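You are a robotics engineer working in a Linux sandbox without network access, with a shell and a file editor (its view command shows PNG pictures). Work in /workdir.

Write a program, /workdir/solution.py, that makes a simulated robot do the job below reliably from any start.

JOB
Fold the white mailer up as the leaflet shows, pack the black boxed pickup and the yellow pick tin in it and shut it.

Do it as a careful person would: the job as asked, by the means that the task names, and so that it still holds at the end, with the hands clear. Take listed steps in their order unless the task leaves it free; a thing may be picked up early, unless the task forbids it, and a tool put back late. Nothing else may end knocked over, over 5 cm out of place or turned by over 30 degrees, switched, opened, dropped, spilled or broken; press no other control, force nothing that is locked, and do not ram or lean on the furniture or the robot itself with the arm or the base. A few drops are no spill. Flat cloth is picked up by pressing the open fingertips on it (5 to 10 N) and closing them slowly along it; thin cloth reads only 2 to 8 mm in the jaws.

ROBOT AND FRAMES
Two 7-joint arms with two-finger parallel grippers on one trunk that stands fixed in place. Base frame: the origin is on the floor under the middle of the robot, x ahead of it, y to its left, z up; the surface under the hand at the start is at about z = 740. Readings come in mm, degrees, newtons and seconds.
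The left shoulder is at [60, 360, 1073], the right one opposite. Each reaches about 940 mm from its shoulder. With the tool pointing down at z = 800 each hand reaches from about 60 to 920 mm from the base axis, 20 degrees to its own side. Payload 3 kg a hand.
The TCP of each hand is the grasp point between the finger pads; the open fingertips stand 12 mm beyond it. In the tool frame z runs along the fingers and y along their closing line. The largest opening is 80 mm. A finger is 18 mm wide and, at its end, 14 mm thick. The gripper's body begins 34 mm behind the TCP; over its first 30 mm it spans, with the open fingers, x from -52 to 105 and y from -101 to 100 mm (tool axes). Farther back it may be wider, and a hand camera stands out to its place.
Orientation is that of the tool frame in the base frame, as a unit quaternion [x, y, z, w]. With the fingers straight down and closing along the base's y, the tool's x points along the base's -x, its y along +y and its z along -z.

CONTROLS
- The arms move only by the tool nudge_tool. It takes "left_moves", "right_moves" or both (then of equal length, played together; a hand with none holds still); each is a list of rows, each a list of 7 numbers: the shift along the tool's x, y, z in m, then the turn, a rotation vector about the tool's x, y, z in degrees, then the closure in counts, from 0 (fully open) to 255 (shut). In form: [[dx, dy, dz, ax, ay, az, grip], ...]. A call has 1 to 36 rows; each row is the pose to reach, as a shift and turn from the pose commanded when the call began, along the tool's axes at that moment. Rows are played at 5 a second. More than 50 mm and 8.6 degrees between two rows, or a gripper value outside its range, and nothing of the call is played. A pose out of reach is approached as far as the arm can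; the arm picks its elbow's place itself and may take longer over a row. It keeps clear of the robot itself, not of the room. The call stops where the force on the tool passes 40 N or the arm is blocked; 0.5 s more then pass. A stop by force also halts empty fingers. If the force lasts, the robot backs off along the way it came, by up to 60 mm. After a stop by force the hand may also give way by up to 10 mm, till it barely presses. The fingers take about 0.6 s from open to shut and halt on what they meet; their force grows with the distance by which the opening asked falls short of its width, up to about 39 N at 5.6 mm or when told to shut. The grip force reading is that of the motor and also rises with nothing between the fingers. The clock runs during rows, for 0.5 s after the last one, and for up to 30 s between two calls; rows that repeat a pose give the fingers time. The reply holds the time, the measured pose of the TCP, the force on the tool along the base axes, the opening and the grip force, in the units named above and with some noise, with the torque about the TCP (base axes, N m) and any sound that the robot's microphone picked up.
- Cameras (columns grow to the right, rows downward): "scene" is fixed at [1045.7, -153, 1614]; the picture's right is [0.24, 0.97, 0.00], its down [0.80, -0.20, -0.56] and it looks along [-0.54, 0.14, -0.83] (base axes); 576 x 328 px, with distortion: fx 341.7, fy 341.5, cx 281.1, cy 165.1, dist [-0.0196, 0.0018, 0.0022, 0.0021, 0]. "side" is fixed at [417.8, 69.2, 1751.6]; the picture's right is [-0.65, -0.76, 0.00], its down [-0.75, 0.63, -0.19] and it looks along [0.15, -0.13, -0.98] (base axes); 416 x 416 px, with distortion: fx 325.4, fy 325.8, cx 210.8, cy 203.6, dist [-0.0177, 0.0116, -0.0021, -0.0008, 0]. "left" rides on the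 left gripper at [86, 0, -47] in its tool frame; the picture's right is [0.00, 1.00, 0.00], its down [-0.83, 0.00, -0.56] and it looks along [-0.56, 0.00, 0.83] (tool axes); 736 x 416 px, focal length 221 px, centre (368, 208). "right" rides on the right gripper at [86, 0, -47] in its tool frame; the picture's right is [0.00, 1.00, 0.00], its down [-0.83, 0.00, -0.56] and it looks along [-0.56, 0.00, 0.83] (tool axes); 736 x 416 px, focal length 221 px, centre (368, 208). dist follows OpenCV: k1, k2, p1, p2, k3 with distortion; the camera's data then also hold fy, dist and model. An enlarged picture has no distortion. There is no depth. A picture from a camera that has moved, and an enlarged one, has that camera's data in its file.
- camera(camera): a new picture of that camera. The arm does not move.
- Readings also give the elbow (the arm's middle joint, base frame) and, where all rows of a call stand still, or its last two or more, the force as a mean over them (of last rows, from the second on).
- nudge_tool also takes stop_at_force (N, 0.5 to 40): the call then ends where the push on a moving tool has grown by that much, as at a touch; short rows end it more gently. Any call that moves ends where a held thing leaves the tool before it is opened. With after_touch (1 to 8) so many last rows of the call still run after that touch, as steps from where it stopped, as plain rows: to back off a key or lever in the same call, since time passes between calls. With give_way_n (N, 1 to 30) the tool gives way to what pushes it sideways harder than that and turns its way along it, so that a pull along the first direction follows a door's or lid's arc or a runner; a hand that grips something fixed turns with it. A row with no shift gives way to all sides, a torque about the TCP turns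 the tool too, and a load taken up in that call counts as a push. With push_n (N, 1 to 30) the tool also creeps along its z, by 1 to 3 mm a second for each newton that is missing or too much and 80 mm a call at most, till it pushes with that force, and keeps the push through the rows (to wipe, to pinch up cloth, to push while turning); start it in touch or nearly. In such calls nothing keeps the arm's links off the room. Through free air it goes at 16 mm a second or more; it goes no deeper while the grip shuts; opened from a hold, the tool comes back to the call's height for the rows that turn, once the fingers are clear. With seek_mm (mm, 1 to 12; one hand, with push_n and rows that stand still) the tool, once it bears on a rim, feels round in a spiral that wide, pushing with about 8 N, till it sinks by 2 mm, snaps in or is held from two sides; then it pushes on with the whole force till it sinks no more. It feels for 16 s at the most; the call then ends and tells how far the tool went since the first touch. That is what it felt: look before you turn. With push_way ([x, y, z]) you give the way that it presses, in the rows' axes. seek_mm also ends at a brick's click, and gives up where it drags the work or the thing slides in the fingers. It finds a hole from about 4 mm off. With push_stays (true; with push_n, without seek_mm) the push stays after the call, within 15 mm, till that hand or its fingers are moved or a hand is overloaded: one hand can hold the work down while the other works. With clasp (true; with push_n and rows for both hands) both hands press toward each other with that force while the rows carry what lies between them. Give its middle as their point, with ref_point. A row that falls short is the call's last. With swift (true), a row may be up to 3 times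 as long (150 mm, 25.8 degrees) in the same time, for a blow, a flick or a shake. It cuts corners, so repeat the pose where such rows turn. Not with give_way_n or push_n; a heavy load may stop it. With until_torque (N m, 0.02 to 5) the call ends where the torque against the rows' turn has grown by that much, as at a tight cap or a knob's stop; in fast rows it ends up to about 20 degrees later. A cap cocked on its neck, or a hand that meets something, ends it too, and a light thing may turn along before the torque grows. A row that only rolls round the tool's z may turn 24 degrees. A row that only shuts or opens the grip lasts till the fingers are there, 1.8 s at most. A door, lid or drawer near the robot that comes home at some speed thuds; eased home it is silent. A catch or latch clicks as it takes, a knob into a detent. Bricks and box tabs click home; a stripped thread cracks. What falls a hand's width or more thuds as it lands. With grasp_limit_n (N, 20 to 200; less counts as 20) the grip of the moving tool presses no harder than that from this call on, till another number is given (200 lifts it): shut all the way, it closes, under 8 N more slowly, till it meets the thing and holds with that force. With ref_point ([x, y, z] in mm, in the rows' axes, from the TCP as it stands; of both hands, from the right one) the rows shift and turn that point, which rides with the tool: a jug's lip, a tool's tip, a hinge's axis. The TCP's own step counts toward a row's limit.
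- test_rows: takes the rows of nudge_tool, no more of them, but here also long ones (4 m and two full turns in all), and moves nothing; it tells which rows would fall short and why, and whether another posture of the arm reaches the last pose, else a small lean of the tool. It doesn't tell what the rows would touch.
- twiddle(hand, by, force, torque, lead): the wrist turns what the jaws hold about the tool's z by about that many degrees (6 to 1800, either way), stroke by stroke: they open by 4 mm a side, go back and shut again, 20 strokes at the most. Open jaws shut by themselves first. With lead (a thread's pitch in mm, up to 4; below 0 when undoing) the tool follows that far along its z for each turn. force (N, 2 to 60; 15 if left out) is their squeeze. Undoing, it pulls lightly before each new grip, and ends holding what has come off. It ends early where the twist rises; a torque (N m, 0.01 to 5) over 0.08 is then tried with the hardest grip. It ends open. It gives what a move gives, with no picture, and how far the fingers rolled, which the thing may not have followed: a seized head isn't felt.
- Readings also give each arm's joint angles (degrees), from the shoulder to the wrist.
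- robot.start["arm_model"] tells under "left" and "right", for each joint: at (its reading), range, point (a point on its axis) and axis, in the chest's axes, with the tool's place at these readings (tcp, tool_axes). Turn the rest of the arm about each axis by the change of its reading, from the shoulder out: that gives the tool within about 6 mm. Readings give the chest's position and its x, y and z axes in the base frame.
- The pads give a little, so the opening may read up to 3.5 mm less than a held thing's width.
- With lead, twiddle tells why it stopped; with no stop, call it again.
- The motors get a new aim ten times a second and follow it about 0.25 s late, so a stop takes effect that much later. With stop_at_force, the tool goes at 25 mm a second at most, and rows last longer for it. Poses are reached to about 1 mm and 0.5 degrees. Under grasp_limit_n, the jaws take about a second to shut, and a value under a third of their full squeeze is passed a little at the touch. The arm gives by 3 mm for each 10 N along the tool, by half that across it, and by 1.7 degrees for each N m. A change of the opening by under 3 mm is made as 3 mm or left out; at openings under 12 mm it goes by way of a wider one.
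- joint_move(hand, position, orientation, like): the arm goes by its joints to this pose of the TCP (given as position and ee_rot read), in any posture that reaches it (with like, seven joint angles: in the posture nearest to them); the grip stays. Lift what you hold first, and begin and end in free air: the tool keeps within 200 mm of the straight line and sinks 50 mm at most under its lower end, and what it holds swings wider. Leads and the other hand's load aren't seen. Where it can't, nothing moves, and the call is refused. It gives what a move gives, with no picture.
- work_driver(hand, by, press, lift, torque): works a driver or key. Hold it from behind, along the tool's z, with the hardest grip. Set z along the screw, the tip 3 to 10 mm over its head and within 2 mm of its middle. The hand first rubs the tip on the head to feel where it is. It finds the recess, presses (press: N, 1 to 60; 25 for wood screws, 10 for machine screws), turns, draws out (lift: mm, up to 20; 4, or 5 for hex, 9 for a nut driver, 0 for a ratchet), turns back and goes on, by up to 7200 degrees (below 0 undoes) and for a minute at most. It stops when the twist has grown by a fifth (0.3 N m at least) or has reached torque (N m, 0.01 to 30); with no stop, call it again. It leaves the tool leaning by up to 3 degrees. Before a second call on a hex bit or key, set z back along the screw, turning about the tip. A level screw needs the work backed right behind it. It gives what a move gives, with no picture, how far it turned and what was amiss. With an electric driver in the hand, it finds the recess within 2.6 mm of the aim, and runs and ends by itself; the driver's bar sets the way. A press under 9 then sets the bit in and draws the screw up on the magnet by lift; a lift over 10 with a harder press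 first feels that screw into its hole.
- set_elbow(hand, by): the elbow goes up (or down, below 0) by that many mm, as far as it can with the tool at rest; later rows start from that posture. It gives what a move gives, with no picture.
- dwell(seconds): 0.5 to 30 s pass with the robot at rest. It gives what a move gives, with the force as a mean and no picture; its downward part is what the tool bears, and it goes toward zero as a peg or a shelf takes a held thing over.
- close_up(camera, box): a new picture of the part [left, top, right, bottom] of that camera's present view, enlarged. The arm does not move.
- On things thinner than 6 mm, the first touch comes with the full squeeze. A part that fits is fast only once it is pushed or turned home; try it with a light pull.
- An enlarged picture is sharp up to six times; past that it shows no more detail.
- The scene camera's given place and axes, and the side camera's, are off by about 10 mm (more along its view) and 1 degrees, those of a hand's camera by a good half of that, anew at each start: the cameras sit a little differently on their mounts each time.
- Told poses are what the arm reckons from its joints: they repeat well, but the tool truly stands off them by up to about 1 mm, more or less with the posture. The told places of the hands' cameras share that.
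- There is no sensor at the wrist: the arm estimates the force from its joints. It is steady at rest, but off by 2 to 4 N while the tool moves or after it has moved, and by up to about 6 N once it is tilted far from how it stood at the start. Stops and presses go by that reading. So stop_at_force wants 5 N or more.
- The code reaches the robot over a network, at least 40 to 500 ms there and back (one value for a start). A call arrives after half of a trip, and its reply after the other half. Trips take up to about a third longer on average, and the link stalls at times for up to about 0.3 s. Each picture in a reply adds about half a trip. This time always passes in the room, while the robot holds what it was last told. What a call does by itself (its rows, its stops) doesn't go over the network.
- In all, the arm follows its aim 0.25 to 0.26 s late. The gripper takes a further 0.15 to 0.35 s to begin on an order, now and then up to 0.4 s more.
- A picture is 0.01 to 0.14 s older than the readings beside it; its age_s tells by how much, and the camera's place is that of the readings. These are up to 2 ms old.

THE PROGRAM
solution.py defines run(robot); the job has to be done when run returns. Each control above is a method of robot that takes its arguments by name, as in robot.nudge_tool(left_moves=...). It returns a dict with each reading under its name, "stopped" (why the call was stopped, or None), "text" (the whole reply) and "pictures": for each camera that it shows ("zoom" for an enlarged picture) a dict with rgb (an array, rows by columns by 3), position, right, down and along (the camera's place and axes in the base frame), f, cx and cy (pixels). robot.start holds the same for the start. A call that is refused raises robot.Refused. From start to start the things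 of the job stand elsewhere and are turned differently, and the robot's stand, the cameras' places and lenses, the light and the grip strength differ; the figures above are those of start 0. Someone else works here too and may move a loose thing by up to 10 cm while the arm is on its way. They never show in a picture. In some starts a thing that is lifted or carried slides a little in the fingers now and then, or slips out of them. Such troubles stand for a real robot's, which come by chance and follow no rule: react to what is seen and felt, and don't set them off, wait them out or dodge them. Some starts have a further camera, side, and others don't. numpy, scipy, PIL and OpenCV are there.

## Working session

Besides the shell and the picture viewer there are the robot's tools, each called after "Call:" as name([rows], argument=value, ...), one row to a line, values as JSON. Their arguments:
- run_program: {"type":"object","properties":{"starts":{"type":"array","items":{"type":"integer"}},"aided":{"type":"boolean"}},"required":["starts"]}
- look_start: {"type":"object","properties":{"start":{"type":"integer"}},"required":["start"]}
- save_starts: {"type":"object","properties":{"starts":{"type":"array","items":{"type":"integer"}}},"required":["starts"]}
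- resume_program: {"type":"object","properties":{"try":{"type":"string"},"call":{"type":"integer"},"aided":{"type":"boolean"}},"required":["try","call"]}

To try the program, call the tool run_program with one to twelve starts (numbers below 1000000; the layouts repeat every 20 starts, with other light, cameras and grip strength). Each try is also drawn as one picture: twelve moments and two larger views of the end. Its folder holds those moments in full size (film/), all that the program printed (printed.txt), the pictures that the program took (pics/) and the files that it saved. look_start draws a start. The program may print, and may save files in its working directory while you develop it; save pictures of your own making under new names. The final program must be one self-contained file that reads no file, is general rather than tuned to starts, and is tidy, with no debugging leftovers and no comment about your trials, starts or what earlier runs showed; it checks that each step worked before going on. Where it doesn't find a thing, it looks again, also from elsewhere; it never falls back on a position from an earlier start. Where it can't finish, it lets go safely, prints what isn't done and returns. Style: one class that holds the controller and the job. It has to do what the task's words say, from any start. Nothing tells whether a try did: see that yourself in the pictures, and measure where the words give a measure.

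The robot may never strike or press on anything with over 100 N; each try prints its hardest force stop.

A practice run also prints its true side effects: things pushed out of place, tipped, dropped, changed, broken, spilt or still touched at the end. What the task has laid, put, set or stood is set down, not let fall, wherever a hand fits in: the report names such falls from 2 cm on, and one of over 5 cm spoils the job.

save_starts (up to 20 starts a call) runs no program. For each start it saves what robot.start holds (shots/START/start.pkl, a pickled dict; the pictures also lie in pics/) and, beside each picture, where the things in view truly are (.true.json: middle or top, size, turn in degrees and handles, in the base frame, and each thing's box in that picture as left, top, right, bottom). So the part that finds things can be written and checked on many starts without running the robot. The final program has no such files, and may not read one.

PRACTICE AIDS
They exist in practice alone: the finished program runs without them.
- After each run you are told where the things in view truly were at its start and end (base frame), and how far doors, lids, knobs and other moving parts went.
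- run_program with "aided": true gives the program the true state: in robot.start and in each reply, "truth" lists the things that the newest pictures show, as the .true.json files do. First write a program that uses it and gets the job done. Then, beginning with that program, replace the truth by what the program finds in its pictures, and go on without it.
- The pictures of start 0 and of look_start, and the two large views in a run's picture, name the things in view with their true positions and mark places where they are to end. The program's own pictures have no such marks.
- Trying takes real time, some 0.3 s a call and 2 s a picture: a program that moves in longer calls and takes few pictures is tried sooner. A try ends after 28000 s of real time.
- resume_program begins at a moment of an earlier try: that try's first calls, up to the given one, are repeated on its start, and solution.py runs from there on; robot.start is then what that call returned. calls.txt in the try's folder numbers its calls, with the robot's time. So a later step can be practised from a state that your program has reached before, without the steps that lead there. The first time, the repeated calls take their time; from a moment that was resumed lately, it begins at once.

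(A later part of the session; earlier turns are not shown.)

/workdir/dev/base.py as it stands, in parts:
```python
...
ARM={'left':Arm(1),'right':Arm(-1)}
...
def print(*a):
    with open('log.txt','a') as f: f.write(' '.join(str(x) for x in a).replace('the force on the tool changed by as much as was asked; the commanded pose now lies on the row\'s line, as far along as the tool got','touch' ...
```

View /workdir/runs/040_start1/film.png

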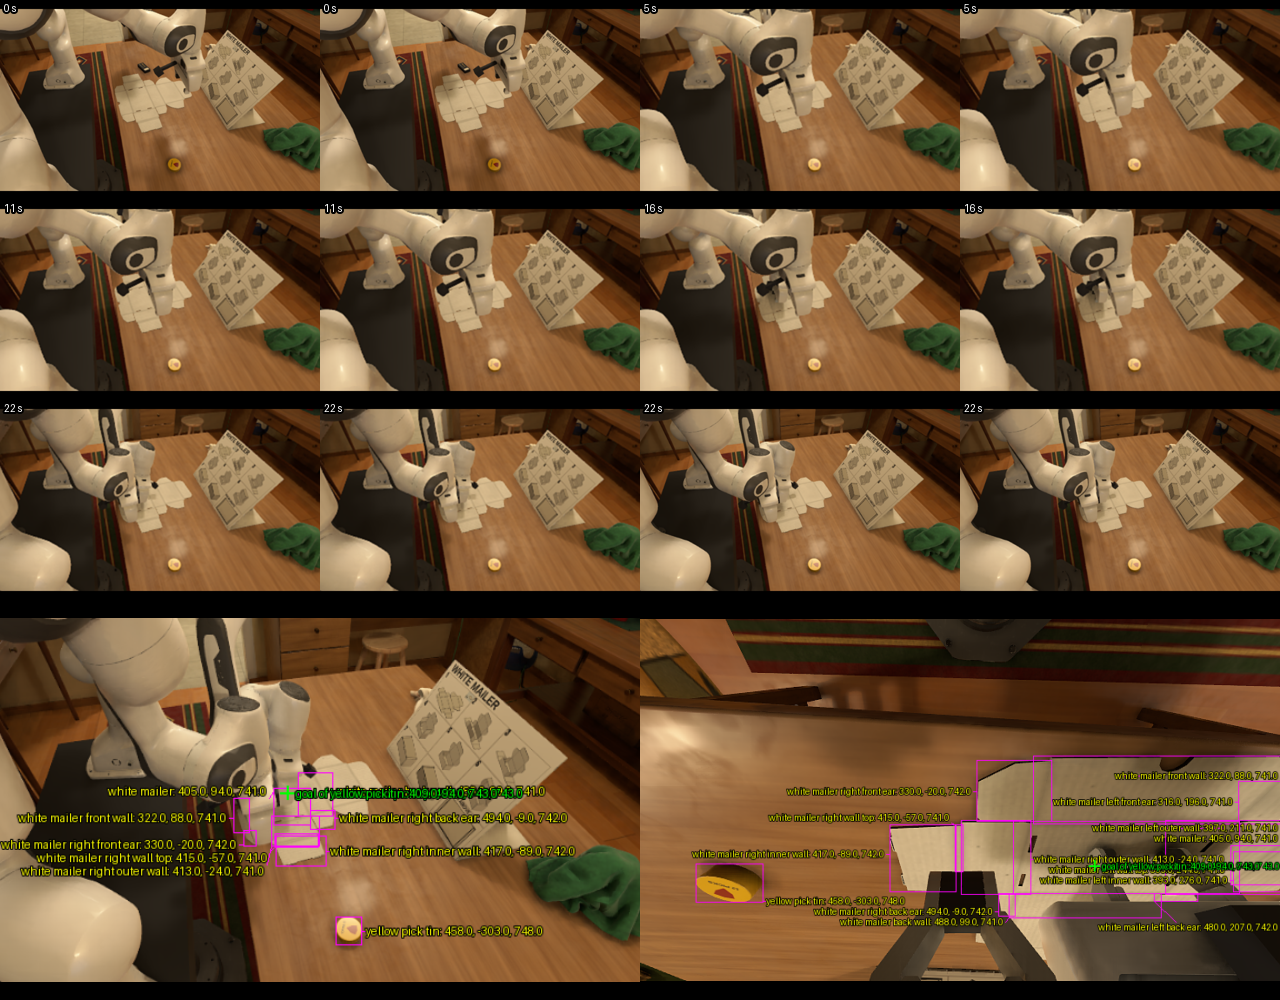

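```bash
cd /workdir; ls; wc -l dev/*.py; cat dev/mk.sh dev/pr.sh
```

```text
__pycache__
dev
pics
runs
shots
solution.py
start0
summ.py
  159 dev/base.py
   11 dev/cam.py
   18 dev/fitk.py
   17 dev/kin.py
   75 dev/ops.py
   23 dev/rect.py
  303 total
#!/bin/bash
cd /workdir; cat dev/base.py dev/ops.py - > solution.py; python3 -m py_compile solution.py
#!/bin/bash
# usage: pr.sh [n runs] [width]
for d in $(ls -d /workdir/runs/* | tail -${1:-1}); do echo "== $d"; cut -c1-${2:-200} $d/log.txt; tail -5 $d/printed.txt; done
```

```bash
cd /workdir; cat dev/base.py dev/ops.py
```

```text
import numpy as np, cv2, time, pickle
from scipy.spatial.transform import Rotation as Rot, Slerp
np.set_printoptions(precision=1,suppress=True,linewidth=160)
def unit(v):
    v=np.asarray(v,float); return v/np.linalg.norm(v)
def frame(z,y):
    z=unit(z); y=np.asarray(y,float); y=unit(y-z*(y@z)); return np.column_stack([np.cross(y,z),y,z])
def rot(ax,deg): return Rot.from_rotvec(unit(ax)*deg,degrees=True).as_matrix()
H=('left','right')
from scipy.optimize import least_squares
class Arm:
    "Panda chain; side=+1 left, -1 right"
    def __init__(s,side):
        s.side=side; y=360.*side
        s.pt=np.array([[60,y,1073],[60,y,1073],[60,y,1389],[142.5,y,1389],[60,y,1773],[60,y,1773],[-28,y,1880.]])
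        s.ax=np.array([[0,0,-side],[0,1,0]]*3+[[0,0,-side]],float)
        s.tcp=np.array([-28,y,1980.]); s.rng=np.array([[-164,164],[-99,99],[-164,164],[6,174],[-164,164],[-33,179],[-209,119.]])
    def fk(s,q):
        R=np.eye(3); t=np.zeros(3); P=[]; A=[]
        for pt,ax,Ri in zip(s.pt,s.ax,Rot.from_rotvec(s.ax*np.radians(q)[:,None]).as_matrix()):
            P.append(R@pt+t); A.append(R@ax); t=t+R@(pt-Ri@pt); R=R@Ri
        return R@s.tcp+t,R,np.array(P),np.array(A)
    def swivel(s,P):
        d=unit(P[4]-P[0]); e=P[3]-P[0]; up=unit(np.array([0,0,1.])-d*d[2]); out=np.cross(up,d)*s.side
        return np.degrees(np.arctan2(e@out,e@up))
    def ik(s,p,R,swivel=10,q0=None,margin=4):
        def f(q):
            x,Q,P,_=s.fk(q)
            return np.r_[x-p,4*Rot.from_matrix(Q@R.T).as_rotvec(degrees=True),0.03*(s.swivel(P)-swivel)]
        lo,hi=s.rng[:,0]+margin,s.rng[:,1]-margin
        az=np.degrees(np.arctan2(p[1]-s.pt[0,1],p[0]-60)); psi=np.degrees(np.arctan2(-R[1,0],-R[0,0]))
        q7=((psi-az)*s.side+225)%360-225
        seeds=[q0] if q0 is not None else [np.array([-az*s.side,15,0,130,j5,40,j7]) for j5,j7 in((0,q7),(-50,q7+50),(50,q7-50),(-50,q7+410),(50,q7-410))]
        best=None
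        for q in seeds:
            r=least_squares(f,np.clip(q,lo+1,hi-1),bounds=(lo,hi),max_nfev=40,xtol=1e-4,ftol=1e-4)
            e=np.linalg.norm(r.fun[:6]); c=e*20+abs(r.fun[6])/0.03+0.3*abs(r.x[4])+np.maximum(0,20-np.minimum(r.x-lo,hi-r.x)).sum()
            if best is None or c<best[0]: best=(c,r.x,e)
            if c<18: break
        return best[1:]
HAND=np.array([[-20,20,-103,103,-100,-34],[-32,32,-100,100,-112,-85],[-53,-20,-18,18,-82,-42],[72,112,-15,15,-82,-46],[20,72,-10,10,-95,-70],[-40,40,-40,40,-260,-100],[-25,25,40,90,-155,-115]],float)
def boxes(width):
    w=width/2
    return np.vstack([HAND,[[-8.7,8.7,w,w+13.5,-10,11.6],[-8.7,8.7,-w-13.5,-w,-10,11.6],[-10,10,w,w+22,-34,-10],[-10,10,-w-22,-w,-34,-10]]])
def boxpts(B):
    out=[]
    for b in B:
        g=np.stack(np.meshgrid(*[np.linspace(b[2*i],b[2*i+1],max(2,int((b[2*i+1]-b[2*i])/12)+1)) for i in range(3)],indexing='ij'),-1).reshape(-1,3)
        out.append(g[(np.isclose(g,b[::2])|np.isclose(g,b[1::2])).sum(1)>=2])
    return np.vstack(out)
def sdf(B,X):
    d=np.maximum(B[:,::2]-X[:,None],X[:,None]-B[:,1::2])
    return (np.linalg.norm(np.maximum(d,0),axis=2)+np.minimum(d.max(2),0)).min(1)
def gap(a,b):
    "a,b=(p,R,width)"
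    f=lambda a,b: sdf(boxes(b[2]),(boxpts(boxes(a[2]))@a[1].T+a[0]-b[0])@b[1]).min()
    return min(f(a,b),f(b,a))
ARM={'left':Arm(1),'right':Arm(-1)}
class B:
    def __init__(s,robot):
        s.r=robot; s.last=robot.start; s.T={}; s.rec=[]
        s.note(robot.start)
        if 'left_position' not in s.last: s.last=robot.dwell(seconds=0.5)
        s.cmd={h:s.pose(h) for h in H}
        s.grip={h:(0 if s.last[h+'_width']>70 else 255) for h in H}
    def pose(s,h): return np.array(s.last[h+'_position'],float),Rot.from_quat(s.last[h+'_ee_rot']).as_matrix()
    def F(s,h): return np.array(s.last[h+'_force'])
    def note(s,r):
        for t in r.get('truth',[]): s.T[t['name'].replace('white mailer ','')]=t
    def angles(s):
        return ' '.join('%s=%.0f'%(''.join(w[0] for w in k.split()).upper() if k not in('lid',) else k,t['now']) for k,t in sorted(s.T.items()) if 'now' in t)
    def rows(s,h,way,step,astep):
        p0,R0=s.cmd[h]; out=[]; pa,Ra=p0,R0
        for (p,R,g,n) in way:
            rv=Rot.from_matrix(Ra.T@R).as_rotvec(degrees=True)
            for i in range(n):
                f=(i+1)/n
                out.append((pa+(p-pa)*f,Ra@Rot.from_rotvec(rv*f,degrees=True).as_matrix(),g))
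            pa,Ra=p,R
        return out
    def play(s,step=45,astep=8,left=None,right=None,**kw):
        "left/right: list of (p,R[,grip]) waypoints, same length"
        W={h:w for h,w in(('left',left),('right',right)) if w}
        L=len(next(iter(W.values()))); ns=[1]*L; WW={}
        for h,w in W.items():
            pa,Ra=s.cmd[h]; WW[h]=[]
            for i,x in enumerate(w):
                p=np.array(x[0],float); R=x[1] if x[1] is not None else Ra
                if len(x)>2 and x[2] is not None: s.grip[h]=x[2]
                a=np.degrees(Rot.from_matrix(Ra.T@R).magnitude())
                ns[i]=int(max(ns[i],np.ceil(np.linalg.norm(p-pa)/step-1e-6),np.ceil(a/astep-1e-6)))
                WW[h].append((p,R,s.grip[h])); pa,Ra=p,R
        P={h:s.rows(h,[(*x,n) for x,n in zip(WW[h],ns)],step,astep) for h in WW}
        N=sum(ns); k=0
        at=lambda h,i:(*(P[h][i][:2] if h in P else s.cmd[h]),80*(1-s.grip[h]/255))
        near=[i for i in range(0,N,2) if np.linalg.norm(at('left',i)[0]-at('right',i)[0])<300]
        g=min([gap(at('left',i),at('right',i)) for i in near]+[99])
        if g<8: print('GAP %.0f'%g)
        if g<-3: raise RuntimeError('hands would collide')
        while k<N:
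            args={}; m=min(36,N-k)
            for h in P:
                p0,R0=s.cmd[h]
                for j in range(m):
                    if np.degrees(Rot.from_matrix(R0.T@P[h][k+j][1]).magnitude())>150: m=j; break
            for h in P:
                p0,R0=s.cmd[h]
                args[h+'_moves']=[[*map(float,R0.T@(p-p0)/1000),*map(float,Rot.from_matrix(R0.T@R).as_rotvec(degrees=True)),g] for p,R,g in P[h][k:k+m]]
            s.last=s.r.nudge_tool(**args,**kw); s.note(s.last); k+=m
            short=[l for l in s.last['text'].split('\n') if 'out of reach' in l]
            if short: print('SHORT',short[0][-90:],s.q('left'),s.q('right')); raise RuntimeError('short')
            if s.last['stopped'] or 'push_n' in kw or short:
                for h in P: s.cmd[h]=s.pose(h)
                if s.last['stopped'] and 'as much as was asked' not in s.last['stopped']: print('STOP',s.last['stopped'])
                if s.last['stopped'] or short: break
            else:
                for h in P: s.cmd[h]=P[h][k-1][:2]
        return s.last
    def jm(s,h,p,R,swivel=10):
        q,e=ARM[h].ik(np.array(p,float),R,swivel)
        if e>1: print('IK',h,e,q)
        s.last=s.r.joint_move(hand=h,position=[float(x) for x in p],orientation=[float(x) for x in Rot.from_matrix(R).as_quat()],like=[float(x) for x in q])
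        s.note(s.last); s.cmd[h]=(np.array(p,float),R)
        if s.last['stopped']: print('STOP jm',s.last['stopped']); s.cmd[h]=s.pose(h)
        return s.last
    def q(s,h):
        q=np.array(s.last[h+'_joint angles']); return '%s sw=%.0f'%(q,ARM[h].swivel(ARM[h].fk(q)[2]))
    def keep(s,tag=''):
        s.rec.append((tag,dict(s.cmd),{k:v for k,v in s.last.items() if k not in('text','pictures')})); pickle.dump(s.rec,open('rec.pkl','wb'))
    def go(s,h,p,R=None,grip=None,**kw): return s.play(**{h:[(p,R,grip)]},**kw)
    def show(s,tag='',h=H):
        print(tag,'t=%.0f'%s.last['time'],*['| %s p=%s e=%s F=%s'%(k[0],s.pose(k)[0],s.pose(k)[0]-s.cmd[k][0],s.F(k)) for k in h])
    def pic(s,name,cam,box=None):
        r=s.r.close_up(camera=cam,box=box) if box else s.r.camera(camera=cam)
        s.note(r); pic=r['pictures']['zoom' if box else cam]
        if name: cv2.imwrite(name+'.png',pic['rgb'][:,:,::-1])
        return pic
    def setbox(s):
        t=s.T['white mailer'] if 'white mailer' in s.T else None
        s.c=np.array([*t['centre'][:2],740.]); s.Rb=rot([0,0,1],t['yaw'])
    def P(s,u,v,w): return s.c+s.Rb@np.array([u,v,w],float)
    def Rr(s,z,y): return s.Rb@frame(z,y)
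    def tip(s,uvw,R,off=(0,0,12)): return s.P(*uvw)-R@np.array(off,float)
    def loc(s,h,off=(0,0,12)):
        p,R=s.pose(h); return s.Rb.T@(p+R@np.array(off,float)-s.c)
    def st(s,tag):
        m=s.T['white mailer']
        print(tag,'t=%.0f'%s.last['time'],*['| %s %s F=%s'%(k[0],s.loc(k),s.Rb.T@s.F(k)) for k in H],'|',s.angles(),m['centre'],m['yaw'],m['tilt'])
    def hold(s,h,n=15,rows=3,way=(0,0,-1)):
        R=s.cmd[h][1]
        s.last=s.r.nudge_tool(**{h+'_moves':[[0,0,0,0,0,0,s.grip[h]]]*rows},push_n=n,push_stays=True,push_way=[float(x) for x in R.T@unit(way)])
        s.note(s.last); s.cmd[h]=s.pose(h)
        return s.last
    def an(s,*names):
        d={(''.join(w[0] for w in k.split()).upper() if k!='lid' else k):t['now'] for k,t in s.T.items() if 'now' in t}
        return ' '.join('%s=%.1f'%(k,v) for k,v in sorted(d.items()) if abs(v)>0.25)
    angles=an
def print(*a):
    with open('log.txt','a') as f: f.write(' '.join(str(x) for x in a).replace('the force on the tool changed by as much as was asked; the commanded pose now lies on the row\'s line, as far along as the tool got','touch')+'\n')
UP=np.array([0,0,1.]); TH=2.7
OTHER={'left':'right','right':'left'}; SIDE={'left':-1,'right':1}
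def V(u,v,w=0): return np.array([u,v,w],float)
def counts(width): return float(np.clip(255*(1-width/80),0,255))
def aim(x,lean=0,toward=None):
    "box-frame orientation: fingers down, camera along x, hand leaning toward `toward`"
    R=frame(-UP,np.cross(-UP,x))
    return rot(np.cross(UP,x if toward is None else toward),lean)@R if lean else R
class O(B):
    def W(s,pt,R,off=(0,0,11.6),grip=None):
        R=s.Rb@R; return (s.c+s.Rb@np.asarray(pt,float)-R@np.array(off,float),R,grip)
    def mv(s,h,way,**kw): return s.play(**{h:way},**kw)
    def log(s,t,h,off=(0,0,11.6)):
        m=s.T['white mailer']; o=OTHER[h]
        print(t,s.loc(h,off),'F',s.Rb.T@s.F(h),s.an(),'| H',s.Rb.T@s.F(o),'| d',(s.Rb.T@(np.array(m['centre'])-s.c)).round(),m['yaw'],m['tilt'])
    def station(s,h): return np.array([np.clip(s.c[0],400,480),s.c[1]-300*SIDE[h],1010.])
    def rise(s,h,z=1010,away=None):
        p,R=s.cmd[h]; way=[]
        if away is not None: p=p+s.Rb@away; way.append((p,R))
        way.append((np.array([p[0],p[1],max(z,p[2])]),R)); s.mv(h,way)
    def park(s,h,away=None,height=0):
        p,R=s.cmd[h]; way=[]
        if away is not None: p=p+s.Rb@away; way.append((p,R))
        st=s.station(h); z=max(p[2],740+height)
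        if height: way+=[(np.array([p[0],p[1],z]),R),(np.array([st[0],st[1],z]),R)]
        else: way.append((np.array([p[0],p[1],max(p[2],st[2]-60)]),R))
        s.mv(h,way+[(st,R)])
    def enter(s,h,pose,away=V(0,0,0),height=90):
        "from the station to just above a pose"
        p,R,g=pose; q,e=ARM[h].ik(p,R)
        st=s.station(h); low=p+s.Rb@away; top=low.copy(); top[2]=z=max(low[2],740+height); out=np.array([st[0],st[1],z])
        for x in (top,(top+out)/2,out,st): q,e2=ARM[h].ik(x,R,q0=q); e=max(e,e2)
        if e>1: print('IK',h,e,q)
        s.last=s.r.joint_move(hand=h,position=[float(x) for x in st],orientation=[float(x) for x in Rot.from_matrix(R).as_quat()],like=[float(x) for x in q])
        s.note(s.last); s.cmd[h]=(st,R)
        s.mv(h,[(out,R,g),(top,R,g),(low,R,g),(p,R,g)])
        print('at',h,s.q(h))
    def press(s,h,pt,R,width,n=18,toward=V(0,0,0),enter=True,away=V(0,0,0)):
        off=(8.7,0,11.6); g=counts(width)
        if enter: s.enter(h,s.W(pt+10*UP,R,off,g),away=away)
        else: s.mv(h,[s.W(pt+10*UP,R,off,g)])
        s.mv(h,[s.W(pt-3*UP,R,off,g)],step=2,stop_at_force=6)
        s.hold(h,n,way=s.Rb@(0.2*toward-UP))
    def lift(s,h,Q,n,o,e,top,cam_out=True,lean=12,verbose=True,hold=None,away=V(0,0,0)):
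        "Q: point on the edge, n: its outward normal; o,e: point on the crease, flap's direction"
        R0=aim(n if cam_out else -n); off=(-8.7 if cam_out else 8.7,0,11.6); ax=np.cross(e,UP); L=(Q-o)@e
        def T(pt,yaw=0,roll=0,ln=0):
            return s.W(pt+n*13.5*np.sin(np.radians(abs(yaw))),rot(np.cross(UP,n),ln)@rot(UP,yaw)@rot(-n,roll)@R0,off,255)
        s.enter(h,T(Q-12*n+12*UP),away=away)
        s.mv(h,[T(Q-12*n-2*UP)],step=2,stop_at_force=6); w0=s.loc(h,off)[2]-TH+0.9
        s.mv(h,[T(Q-12*n+(w0+6)*UP),T(Q+5*n+(w0+6)*UP,7),T(Q+5*n+w0*UP,7)],step=5)
        s.log('low w0=%.1f'%w0,h,off)
        s.mv(h,[T(Q-6*n+w0*UP,7)],step=1,stop_at_force=5)
        d=(s.loc(h,off)-Q)@n-13.5*np.sin(np.radians(7)); Q=Q+d*n; s.log('edge %.1f'%d,h,off)
        P=Q-2.5*n+w0*UP
        s.mv(h,[T(P,7),T(P,7)]); s.log('in',h,off)
        s.pic(None,h)
        s.mv(h,[T(P+2.1*UP,7,-9)]*2,astep=3); s.log('roll',h,off)
        s.mv(h,[T(P+2.1*UP,0,-9),T(P+2.1*UP,-7,-9)],astep=3); s.log('switch',h,off)
        s.mv(h,[T(P+2.1*UP,-7,0)],astep=3); s.log('walk',h,off)
        def arc(a):
            hh=L*np.sin(np.radians(a)); k=np.clip((hh-6)/9,0,1)
            E=o+rot(ax,a)@(Q-o); inw=rot(ax,a)@n; inw=n*(inw@n)+UP*inw[2]*0.5
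            return T(E-2.5*inw+(w0-4.2-max(0,a-30)*0.15)*UP,-7*(1-k),0,lean*k)
        a0=np.degrees(np.arcsin(6/L))
        for a in ([a0*1.5,a0*2,a0*3,*np.arange(20,top+1,10)] if verbose else [top]):
            s.mv(h,[arc(x) for x in np.linspace(a0,a,int((a-a0)*np.pi/180*L/3)+2)[1:]]+[arc(a)]*2); a0=a
            s.log('arc%d'%a,h,off)
        s.mv(h,[T(o+rot(ax,a)@(Q-o)+6*n-7*UP,0,0,lean) for a in np.linspace(top,15,8)]); s.log('rest',h,off)
    def fold_pose(s,Q,o,e,a,R,off,over=12):
        "finger against the flap standing at angle a"
        ax=np.cross(e,UP); M=rot(ax,a); hinge=o+UP*TH/2
        E=hinge+M@(Q-o-UP*TH/2); f=-R[:,2]; f=unit(f-ax*(f@ax)); d=M@e
        pt=E-over*(f if (f@(M@UP))>0 else d)
        return s.W(pt,R,off,255)
```

View /workdir/runs/003_start8/rect.png

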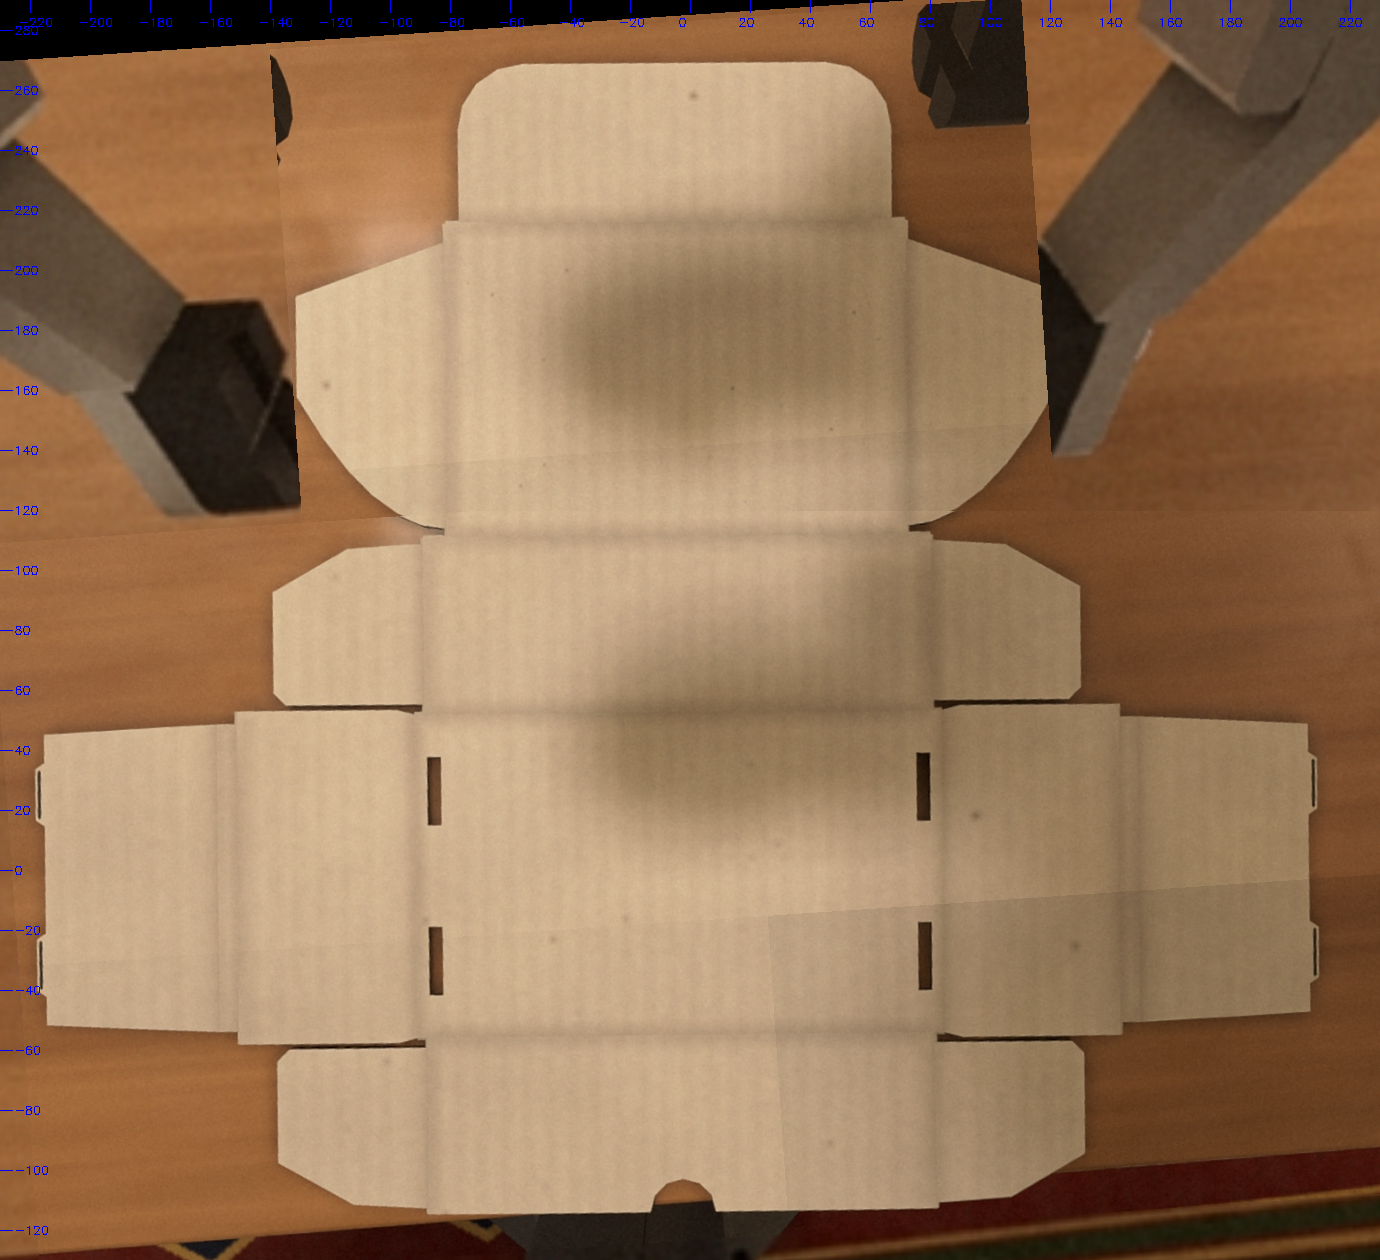

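```bash
cd /workdir; ls runs | tr '\n' ' '; ls runs/002*/ runs/002*/pics | head -50; python3 -c "
import json
d=json.load(open('shots/0/pics/000_scene.true.json'))
print(json.dumps(d)[:3500])"
```

```text
002_start14 003_start8 004_start1 005_start1 006_start1 007_start1 008_start1 009_start1 010_start1 011_start1 012_start1 013_start1 014_start17 015_start1 016_start1 017_start1 018_start8 019_start8 020_start1 021_start1 022_start1 023_start1 024_start1 025_start1 026_start1 027_start9 028_start9 029_start9 030_start1 031_start1 032_start1 033_start1 034_start1 035_start1 036_start1 037_start17 037_start21 037_start6 038_start9 039_start1 040_start1 runs/002_start14/:
blank_scene.png
calls.txt
film
film.png
leaf_r.png
leaf_r0.png
leaf_r1.png
leaf_r2.png
leaf_r3.png
leaf_s0.png
leaf_s1.png
leaf_s2.png
leaf_s3.png
leaf_s4.png
leaf_s5.png
leaf_s6.png
leaf_s7.png
leaf_s8.png
leaf_scene.png
pics
printed.txt
solution.py
top.png
top2.png

runs/002_start14/pics:
000_left.json
000_left.png
000_right.json
000_right.png
000_scene.json
000_scene.png
000_side.json
000_side.png
001_zoom.json
001_zoom.png
004_right.json
004_right.png
005_zoom.json
005_zoom.png
006_zoom.json
006_zoom.png
007_zoom.json
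007_zoom.png
008_zoom.json
008_zoom.png
009_zoom.json
009_zoom.png
010_zoom.json
{"time_s": 0.0, "things": [{"name": "white mailer", "centre": [512.0, 15.0, 741.0], "size": [176.0, 108.0, 3.0], "yaw": -53.0, "tilt": 0, "foot_top_z": [740.0, 743.0], "box": [249, 145, 314, 203]}, {"name": "black boxed pickup", "centre": [607.0, 293.0, 749.0], "size": [88.0, 40.0, 18.0], "yaw": 22.0, "tilt": 0, "foot_top_z": [740.0, 758.0], "box": [366, 163, 399, 193]}, {"name": "white mailer inside", "top": [516.0, 17.0, 743.0], "size": [132.0, 81.0], "yaw": -53.0}, {"name": "yellow pick tin", "centre": [607.0, -341.0, 748.0], "size": [49.0, 49.0, 16.0], "yaw": -54.0, "tilt": 0, "foot_top_z": [740.0, 756.0], "box": [153, 219, 173, 238]}, {"name": "white mailer left lid wing", "centre": [584.0, 194.0, 741.0], "handles": [[580.0, 217.0, 741.0]], "moves": "turns", "axis": [0.79, 0.61, 0.0], "pivot": [596.0, 175.0, 741.0], "now": 0.0, "shut_open": [90.0, 0.0], "box": [329, 171, 360, 193]}, {"name": "white mailer right inner wall", "centre": [624.0, -131.0, 741.0], "handles": [[637.0, -148.0, 741.0]], "moves": "turns", "axis": [-0.79, -0.61, 0.0], "pivot": [606.0, -108.0, 741.0], "now": 0.0, "shut_open": [90.0, 0.0], "box": [222, 199, 263, 234]}, {"name": "white mailer tuck flap", "centre": [706.0, 163.0, 741.0], "handles": [[720.0, 174.0, 741.0]], "moves": "turns", "axis": [0.61, -0.79, 0.0], "pivot": [685.0, 147.0, 741.0], "now": -0.0, "shut_open": [90.0, 0.0], "box": [331, 195, 371, 241]}, {"name": "white mailer right front ear", "centre": [513.0, -122.0, 741.0], "handles": [[528.0, -134.0, 741.0]], "moves": "turns", "axis": [-0.79, -0.61, 0.0], "pivot": [497.0, -104.0, 741.0], "now": -0.0, "shut_open": [90.0, 0.0], "box": [228, 173, 249, 193]}, {"name": "white mailer right wall top", "centre":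 [604.0, -105.0, 741.0], "moves": "turns", "axis": [-0.79, -0.61, 0.0], "pivot": [602.0, -102.0, 741.0], "now": 0.0, "shut_open": [90.0, 0.0], "box": [235, 198, 264, 220]}, {"name": "white mailer lid", "centre": [644.0, 115.0, 741.0], "moves": "turns", "axis": [0.61, -0.79, 0.0], "pivot": [602.0, 83.0, 741.0], "now": -0.0, "shut_open": [90.0, 0.0], "box": [298, 175, 359, 234]}, {"name": "white mailer left back ear", "centre": [512.0, 151.0, 741.0], "handles": [[497.0, 163.0, 741.0]], "moves": "turns", "axis": [0.79, 0.61, 0.0], "pivot": [528.0, 133.0, 741.0], "now": 0.0, "shut_open": [90.0, 0.0], "box": [314, 153, 334, 173]}, {"name": "white mailer right outer wall", "centre": [584.0, -79.0, 741.0], "moves": "turns", "axis": [-0.79, -0.61, 0.0], "pivot": [566.0, -56.0, 741.0], "now": -0.0, "shut_open": [90.0, 0.0], "box": [235, 183, 279, 219]}, {"name": "white mailer back wall", "centre": [579.0, 65.0, 741.0], "moves": "turns", "axis": [0.61, -0.79, 0.0], "pivot": [555.0, 47.0, 741.0], "now": -0.0, "shut_open": [90.0, 0.0], "box": [279, 163, 330, 214]}, {"name": "white mailer left wall top", "centre": [421.0, 134.0, 741.0], "moves": "turns", "axis": [0.79, 0.61, 0.0], "pivot": [423.0, 131.0, 741.0], "now": 0.0, "shut_open": [90.0, 0.0], "box": [298, 133, 325, 149]}, {"name": "white mailer left inner wall", "centre": [401.0, 160.0, 741.0], "handles": [[388.0, 177.0, 741.0]], "moves": "turns", "axis": [0.79, 0.61, 0.0], "pivot": [419.0, 137.0, 741.0], "now": 0.0, "shut_open": [90.0, 0.0], "box": [299, 123, 334, 148]}, {"name": "white mailer left outer wall", "centre": [441.0, 108.0, 741.0], "moves": "turns", "axis": [0.79, 0.61, 0.0], "pivot": [459.0, 85.0, 741.0], "now": -0.0, "shut_open": [90.0, 0.0], "box": [285, 133, 325, 163]}]}
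```

```bash
cd /workdir; cat > dev/keep.py <<'EOF'
import sys; sys.path.insert(0,'dev')
import pickle, numpy as np
exec(open('dev/base.py').read().split('class B')[0])
D=pickle.load(open('dev/arms.pkl','rb'))
def links(h,q):
    a=ARM[h]; R=np.eye(3); t=np.zeros(3); out=[]
    for pt,ax,Ri in zip(a.pt,a.ax,Rot.from_rotvec(a.ax*np.radians(q)[:,None]).as_matrix()):
        t=t+R@(pt-Ri@pt); R=R@Ri; out.append((R.copy(),t.copy()))
    return out
def seg(p,q,n=8): return np.linspace(p,q,n)
def model(h,q,sg,bul):
    L=links(h,q); y=360*ARM[h].side; S=[]
    def add(i,pts,r,name):
        R,t=L[i]
        for p in np.atleast_2d(pts): S.append((*(R@p+t),r,name))
    add(3,seg([142.5,y,1389],[60,y,1480]),60,4)
    add(4,seg([60,y,1480],[60,y,1560]),55,5)
    add(4,seg([60,y+sg*60,1600],[60,y+sg*bul,1773]),45,5.5)
    add(5,seg([60,y,1773],[-28,y,1773]),52,6)
    add(5,seg([-28,y,1735],[-28,y,1800]),45,6.5)
    add(6,seg([-28,y,1830],[-28,y,1870]),45,7)
    return np.array(S)
if __name__=='__main__':
  for sl in(1,-1):
    for sr in(1,-1):
        res=[]
        for sh,ql,qr in D:
            A=model('left',np.array(ql),sl,85); Bm=model('right',np.array(qr),sr,85)
            d=np.linalg.norm(A[:,None,:3]-Bm[None,:,:3],axis=2)-A[:,3:4]-Bm[:,3]
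            i,j=np.unravel_index(d.argmin(),d.shape); res.append((bool(sh),round(d.min()),A[i,4],Bm[j,4]))
        print(sl,sr,'limit',[r[1:] for r in res if r[0]]); print('   ok',sorted(r[1:] for r in res if not r[0])[:8])
EOF
python3 dev/keep.py | sed 's/np.float64//g'; cat runs/040_start1/log.txt | cut -c1-300; tail -25 solution.py; python3 - <<'EOF'
import pickle,numpy as np
np.set_printoptions(precision=0,suppress=True,linewidth=200)
for sh,a,b in pickle.load(open('/workdir/dev/arms.pkl','rb')):
    if sh: print(np.array(a),np.array(b))
EOF
```

```text
1 1 limit [(4, (6.0), (5.5)), (29, (6.0), (5.5)), (28, (6.0), (5.5)), (14, (6.0), (5.5)), (143, (5.0), (6.0)), (105, (6.0), (7.0))]
   ok [(-9, (6.0), (6.0)), (-8, (6.0), (6.0)), (-8, (6.0), (6.0)), (-8, (6.0), (6.0)), (-8, (6.0), (6.0)), (-7, (6.0), (6.0)), (-6, (6.0), (6.0)), (-6, (6.0), (6.0))]
1 -1 limit [(76, (6.0), (6.0)), (85, (7.0), (7.0)), (86, (6.0), (6.0)), (76, (7.0), (7.0)), (143, (5.0), (6.0)), (105, (6.0), (7.0))]
   ok [(-9, (6.0), (6.0)), (-8, (6.0), (6.0)), (-8, (6.0), (6.0)), (-8, (6.0), (6.0)), (-8, (6.0), (6.0)), (-7, (6.0), (6.0)), (-6, (6.0), (6.0)), (-6, (6.0), (6.0))]
-1 1 limit [(4, (6.0), (5.5)), (29, (6.0), (5.5)), (28, (6.0), (5.5)), (14, (6.0), (5.5)), (72, (5.5), (7.0)), (50, (5.5), (7.0))]
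   ok [(-9, (6.0), (6.0)), (-8, (6.0), (6.0)), (-8, (6.0), (6.0)), (-8, (6.0), (6.0)), (-8, (6.0), (6.0)), (-7, (6.0), (6.0)), (-6, (6.0), (6.0)), (-6, (6.0), (6.0))]
-1 -1 limit [(41, (5.5), (6.0)), (85, (7.0), (7.0)), (86, (6.0), (6.0)), (75, (5.5), (6.0)), (72, (5.5), (7.0)), (50, (5.5), (7.0))]
   ok [(-9, (6.0), (6.0)), (-8, (6.0), (6.0)), (-8, (6.0), (6.0)), (-8, (6.0), (6.0)), (-8, (6.0), (6.0)), (-7, (6.0), (6.0)), (-6, (6.0), (6.0)), (-6, (6.0), (6.0))]
at left [  15.3   22.7   18.7  144.1    4.1   26.4 -146.6] sw=7
SHORT arm can: row 9 (row 9: the arm would meet the other arm; short by 43.0 mm and 0.0 degrees) [  15.6   24.4   18.1  143.8    3.2   24.7 -146.1] sw=8 [ 57.4   6.7  -8.4 155.6   2.3  17.8  42.9] sw=-1
            return T(E-2.5*inw+(w0-4.2-max(0,a-30)*0.15)*UP,-7*(1-k),0,lean*k)
        a0=np.degrees(np.arcsin(6/L))
        for a in ([a0*1.5,a0*2,a0*3,*np.arange(20,top+1,10)] if verbose else [top]):
            s.mv(h,[arc(x) for x in np.linspace(a0,a,int((a-a0)*np.pi/180*L/3)+2)[1:]]+[arc(a)]*2); a0=a
            s.log('arc%d'%a,h,off)
        s.mv(h,[T(o+rot(ax,a)@(Q-o)+6*n-7*UP,0,0,lean) for a in np.linspace(top,15,8)]); s.log('rest',h,off)
    def fold_pose(s,Q,o,e,a,R,off,over=12):
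        "finger against the flap standing at angle a"
        ax=np.cross(e,UP); M=rot(ax,a); hinge=o+UP*TH/2
        E=hinge+M@(Q-o-UP*TH/2); f=-R[:,2]; f=unit(f-ax*(f@ax)); d=M@e
        pt=E-over*(f if (f@(M@UP))>0 else d)
        return s.W(pt,R,off,255)
def run(robot):
    b=O(robot); b.setbox()
    for h in H: b.rise(h); b.park(h)
    # front P1
    b.press('left',V(-14,-14,TH),aim(V(0,1),15),50,toward=V(0,-1))
    b.lift('right',V(32,-112.5),V(0,-1),V(0,-54),V(0,-1),60,away=V(0,-30))
    b.park('right',away=V(0,-20),height=90); b.park('left')
    # back P1
    b.press('left',V(-5,10,TH),aim(V(-1,0),15),70,toward=V(0,1))
    n=unit(V(17,49))
    b.lift('right',V(97,203.2),n,V(0,54),V(0,1),50,cam_out=False,lean=0)
    b.pic('scene','scene')
    b.park('right',away=V(0,15)); b.park('left'); b.pic('scene2','scene'); b.log('end','right')
[ 11.  31.  36. 120. -29.  38. -74.] [ 137.  -23.  -95.  156.  102.  -23. -107.]
[  0.  19.  41. 139. -42.  25.  68.] [ -23.   43.   56.  115.  -31.   55. -121.]
[ 38.  17.  14. 137.  -9.  27.  37.] [ -30.   21.   52.  137.  -31.   34. -112.]
[-34.  82.  83. 128. -74.  73. -64.] [ -5.  22.  65. 147. 122. -28. -95.]
[  37.   23.    1.  144.   22.   26. -159.] [ 50. -20.  -5. 154.  -2.  46.  43.]
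[  16.   24.   18.  144.    3.   25. -146.] [ 57.   7.  -8. 156.   2.  18.  43.]
```

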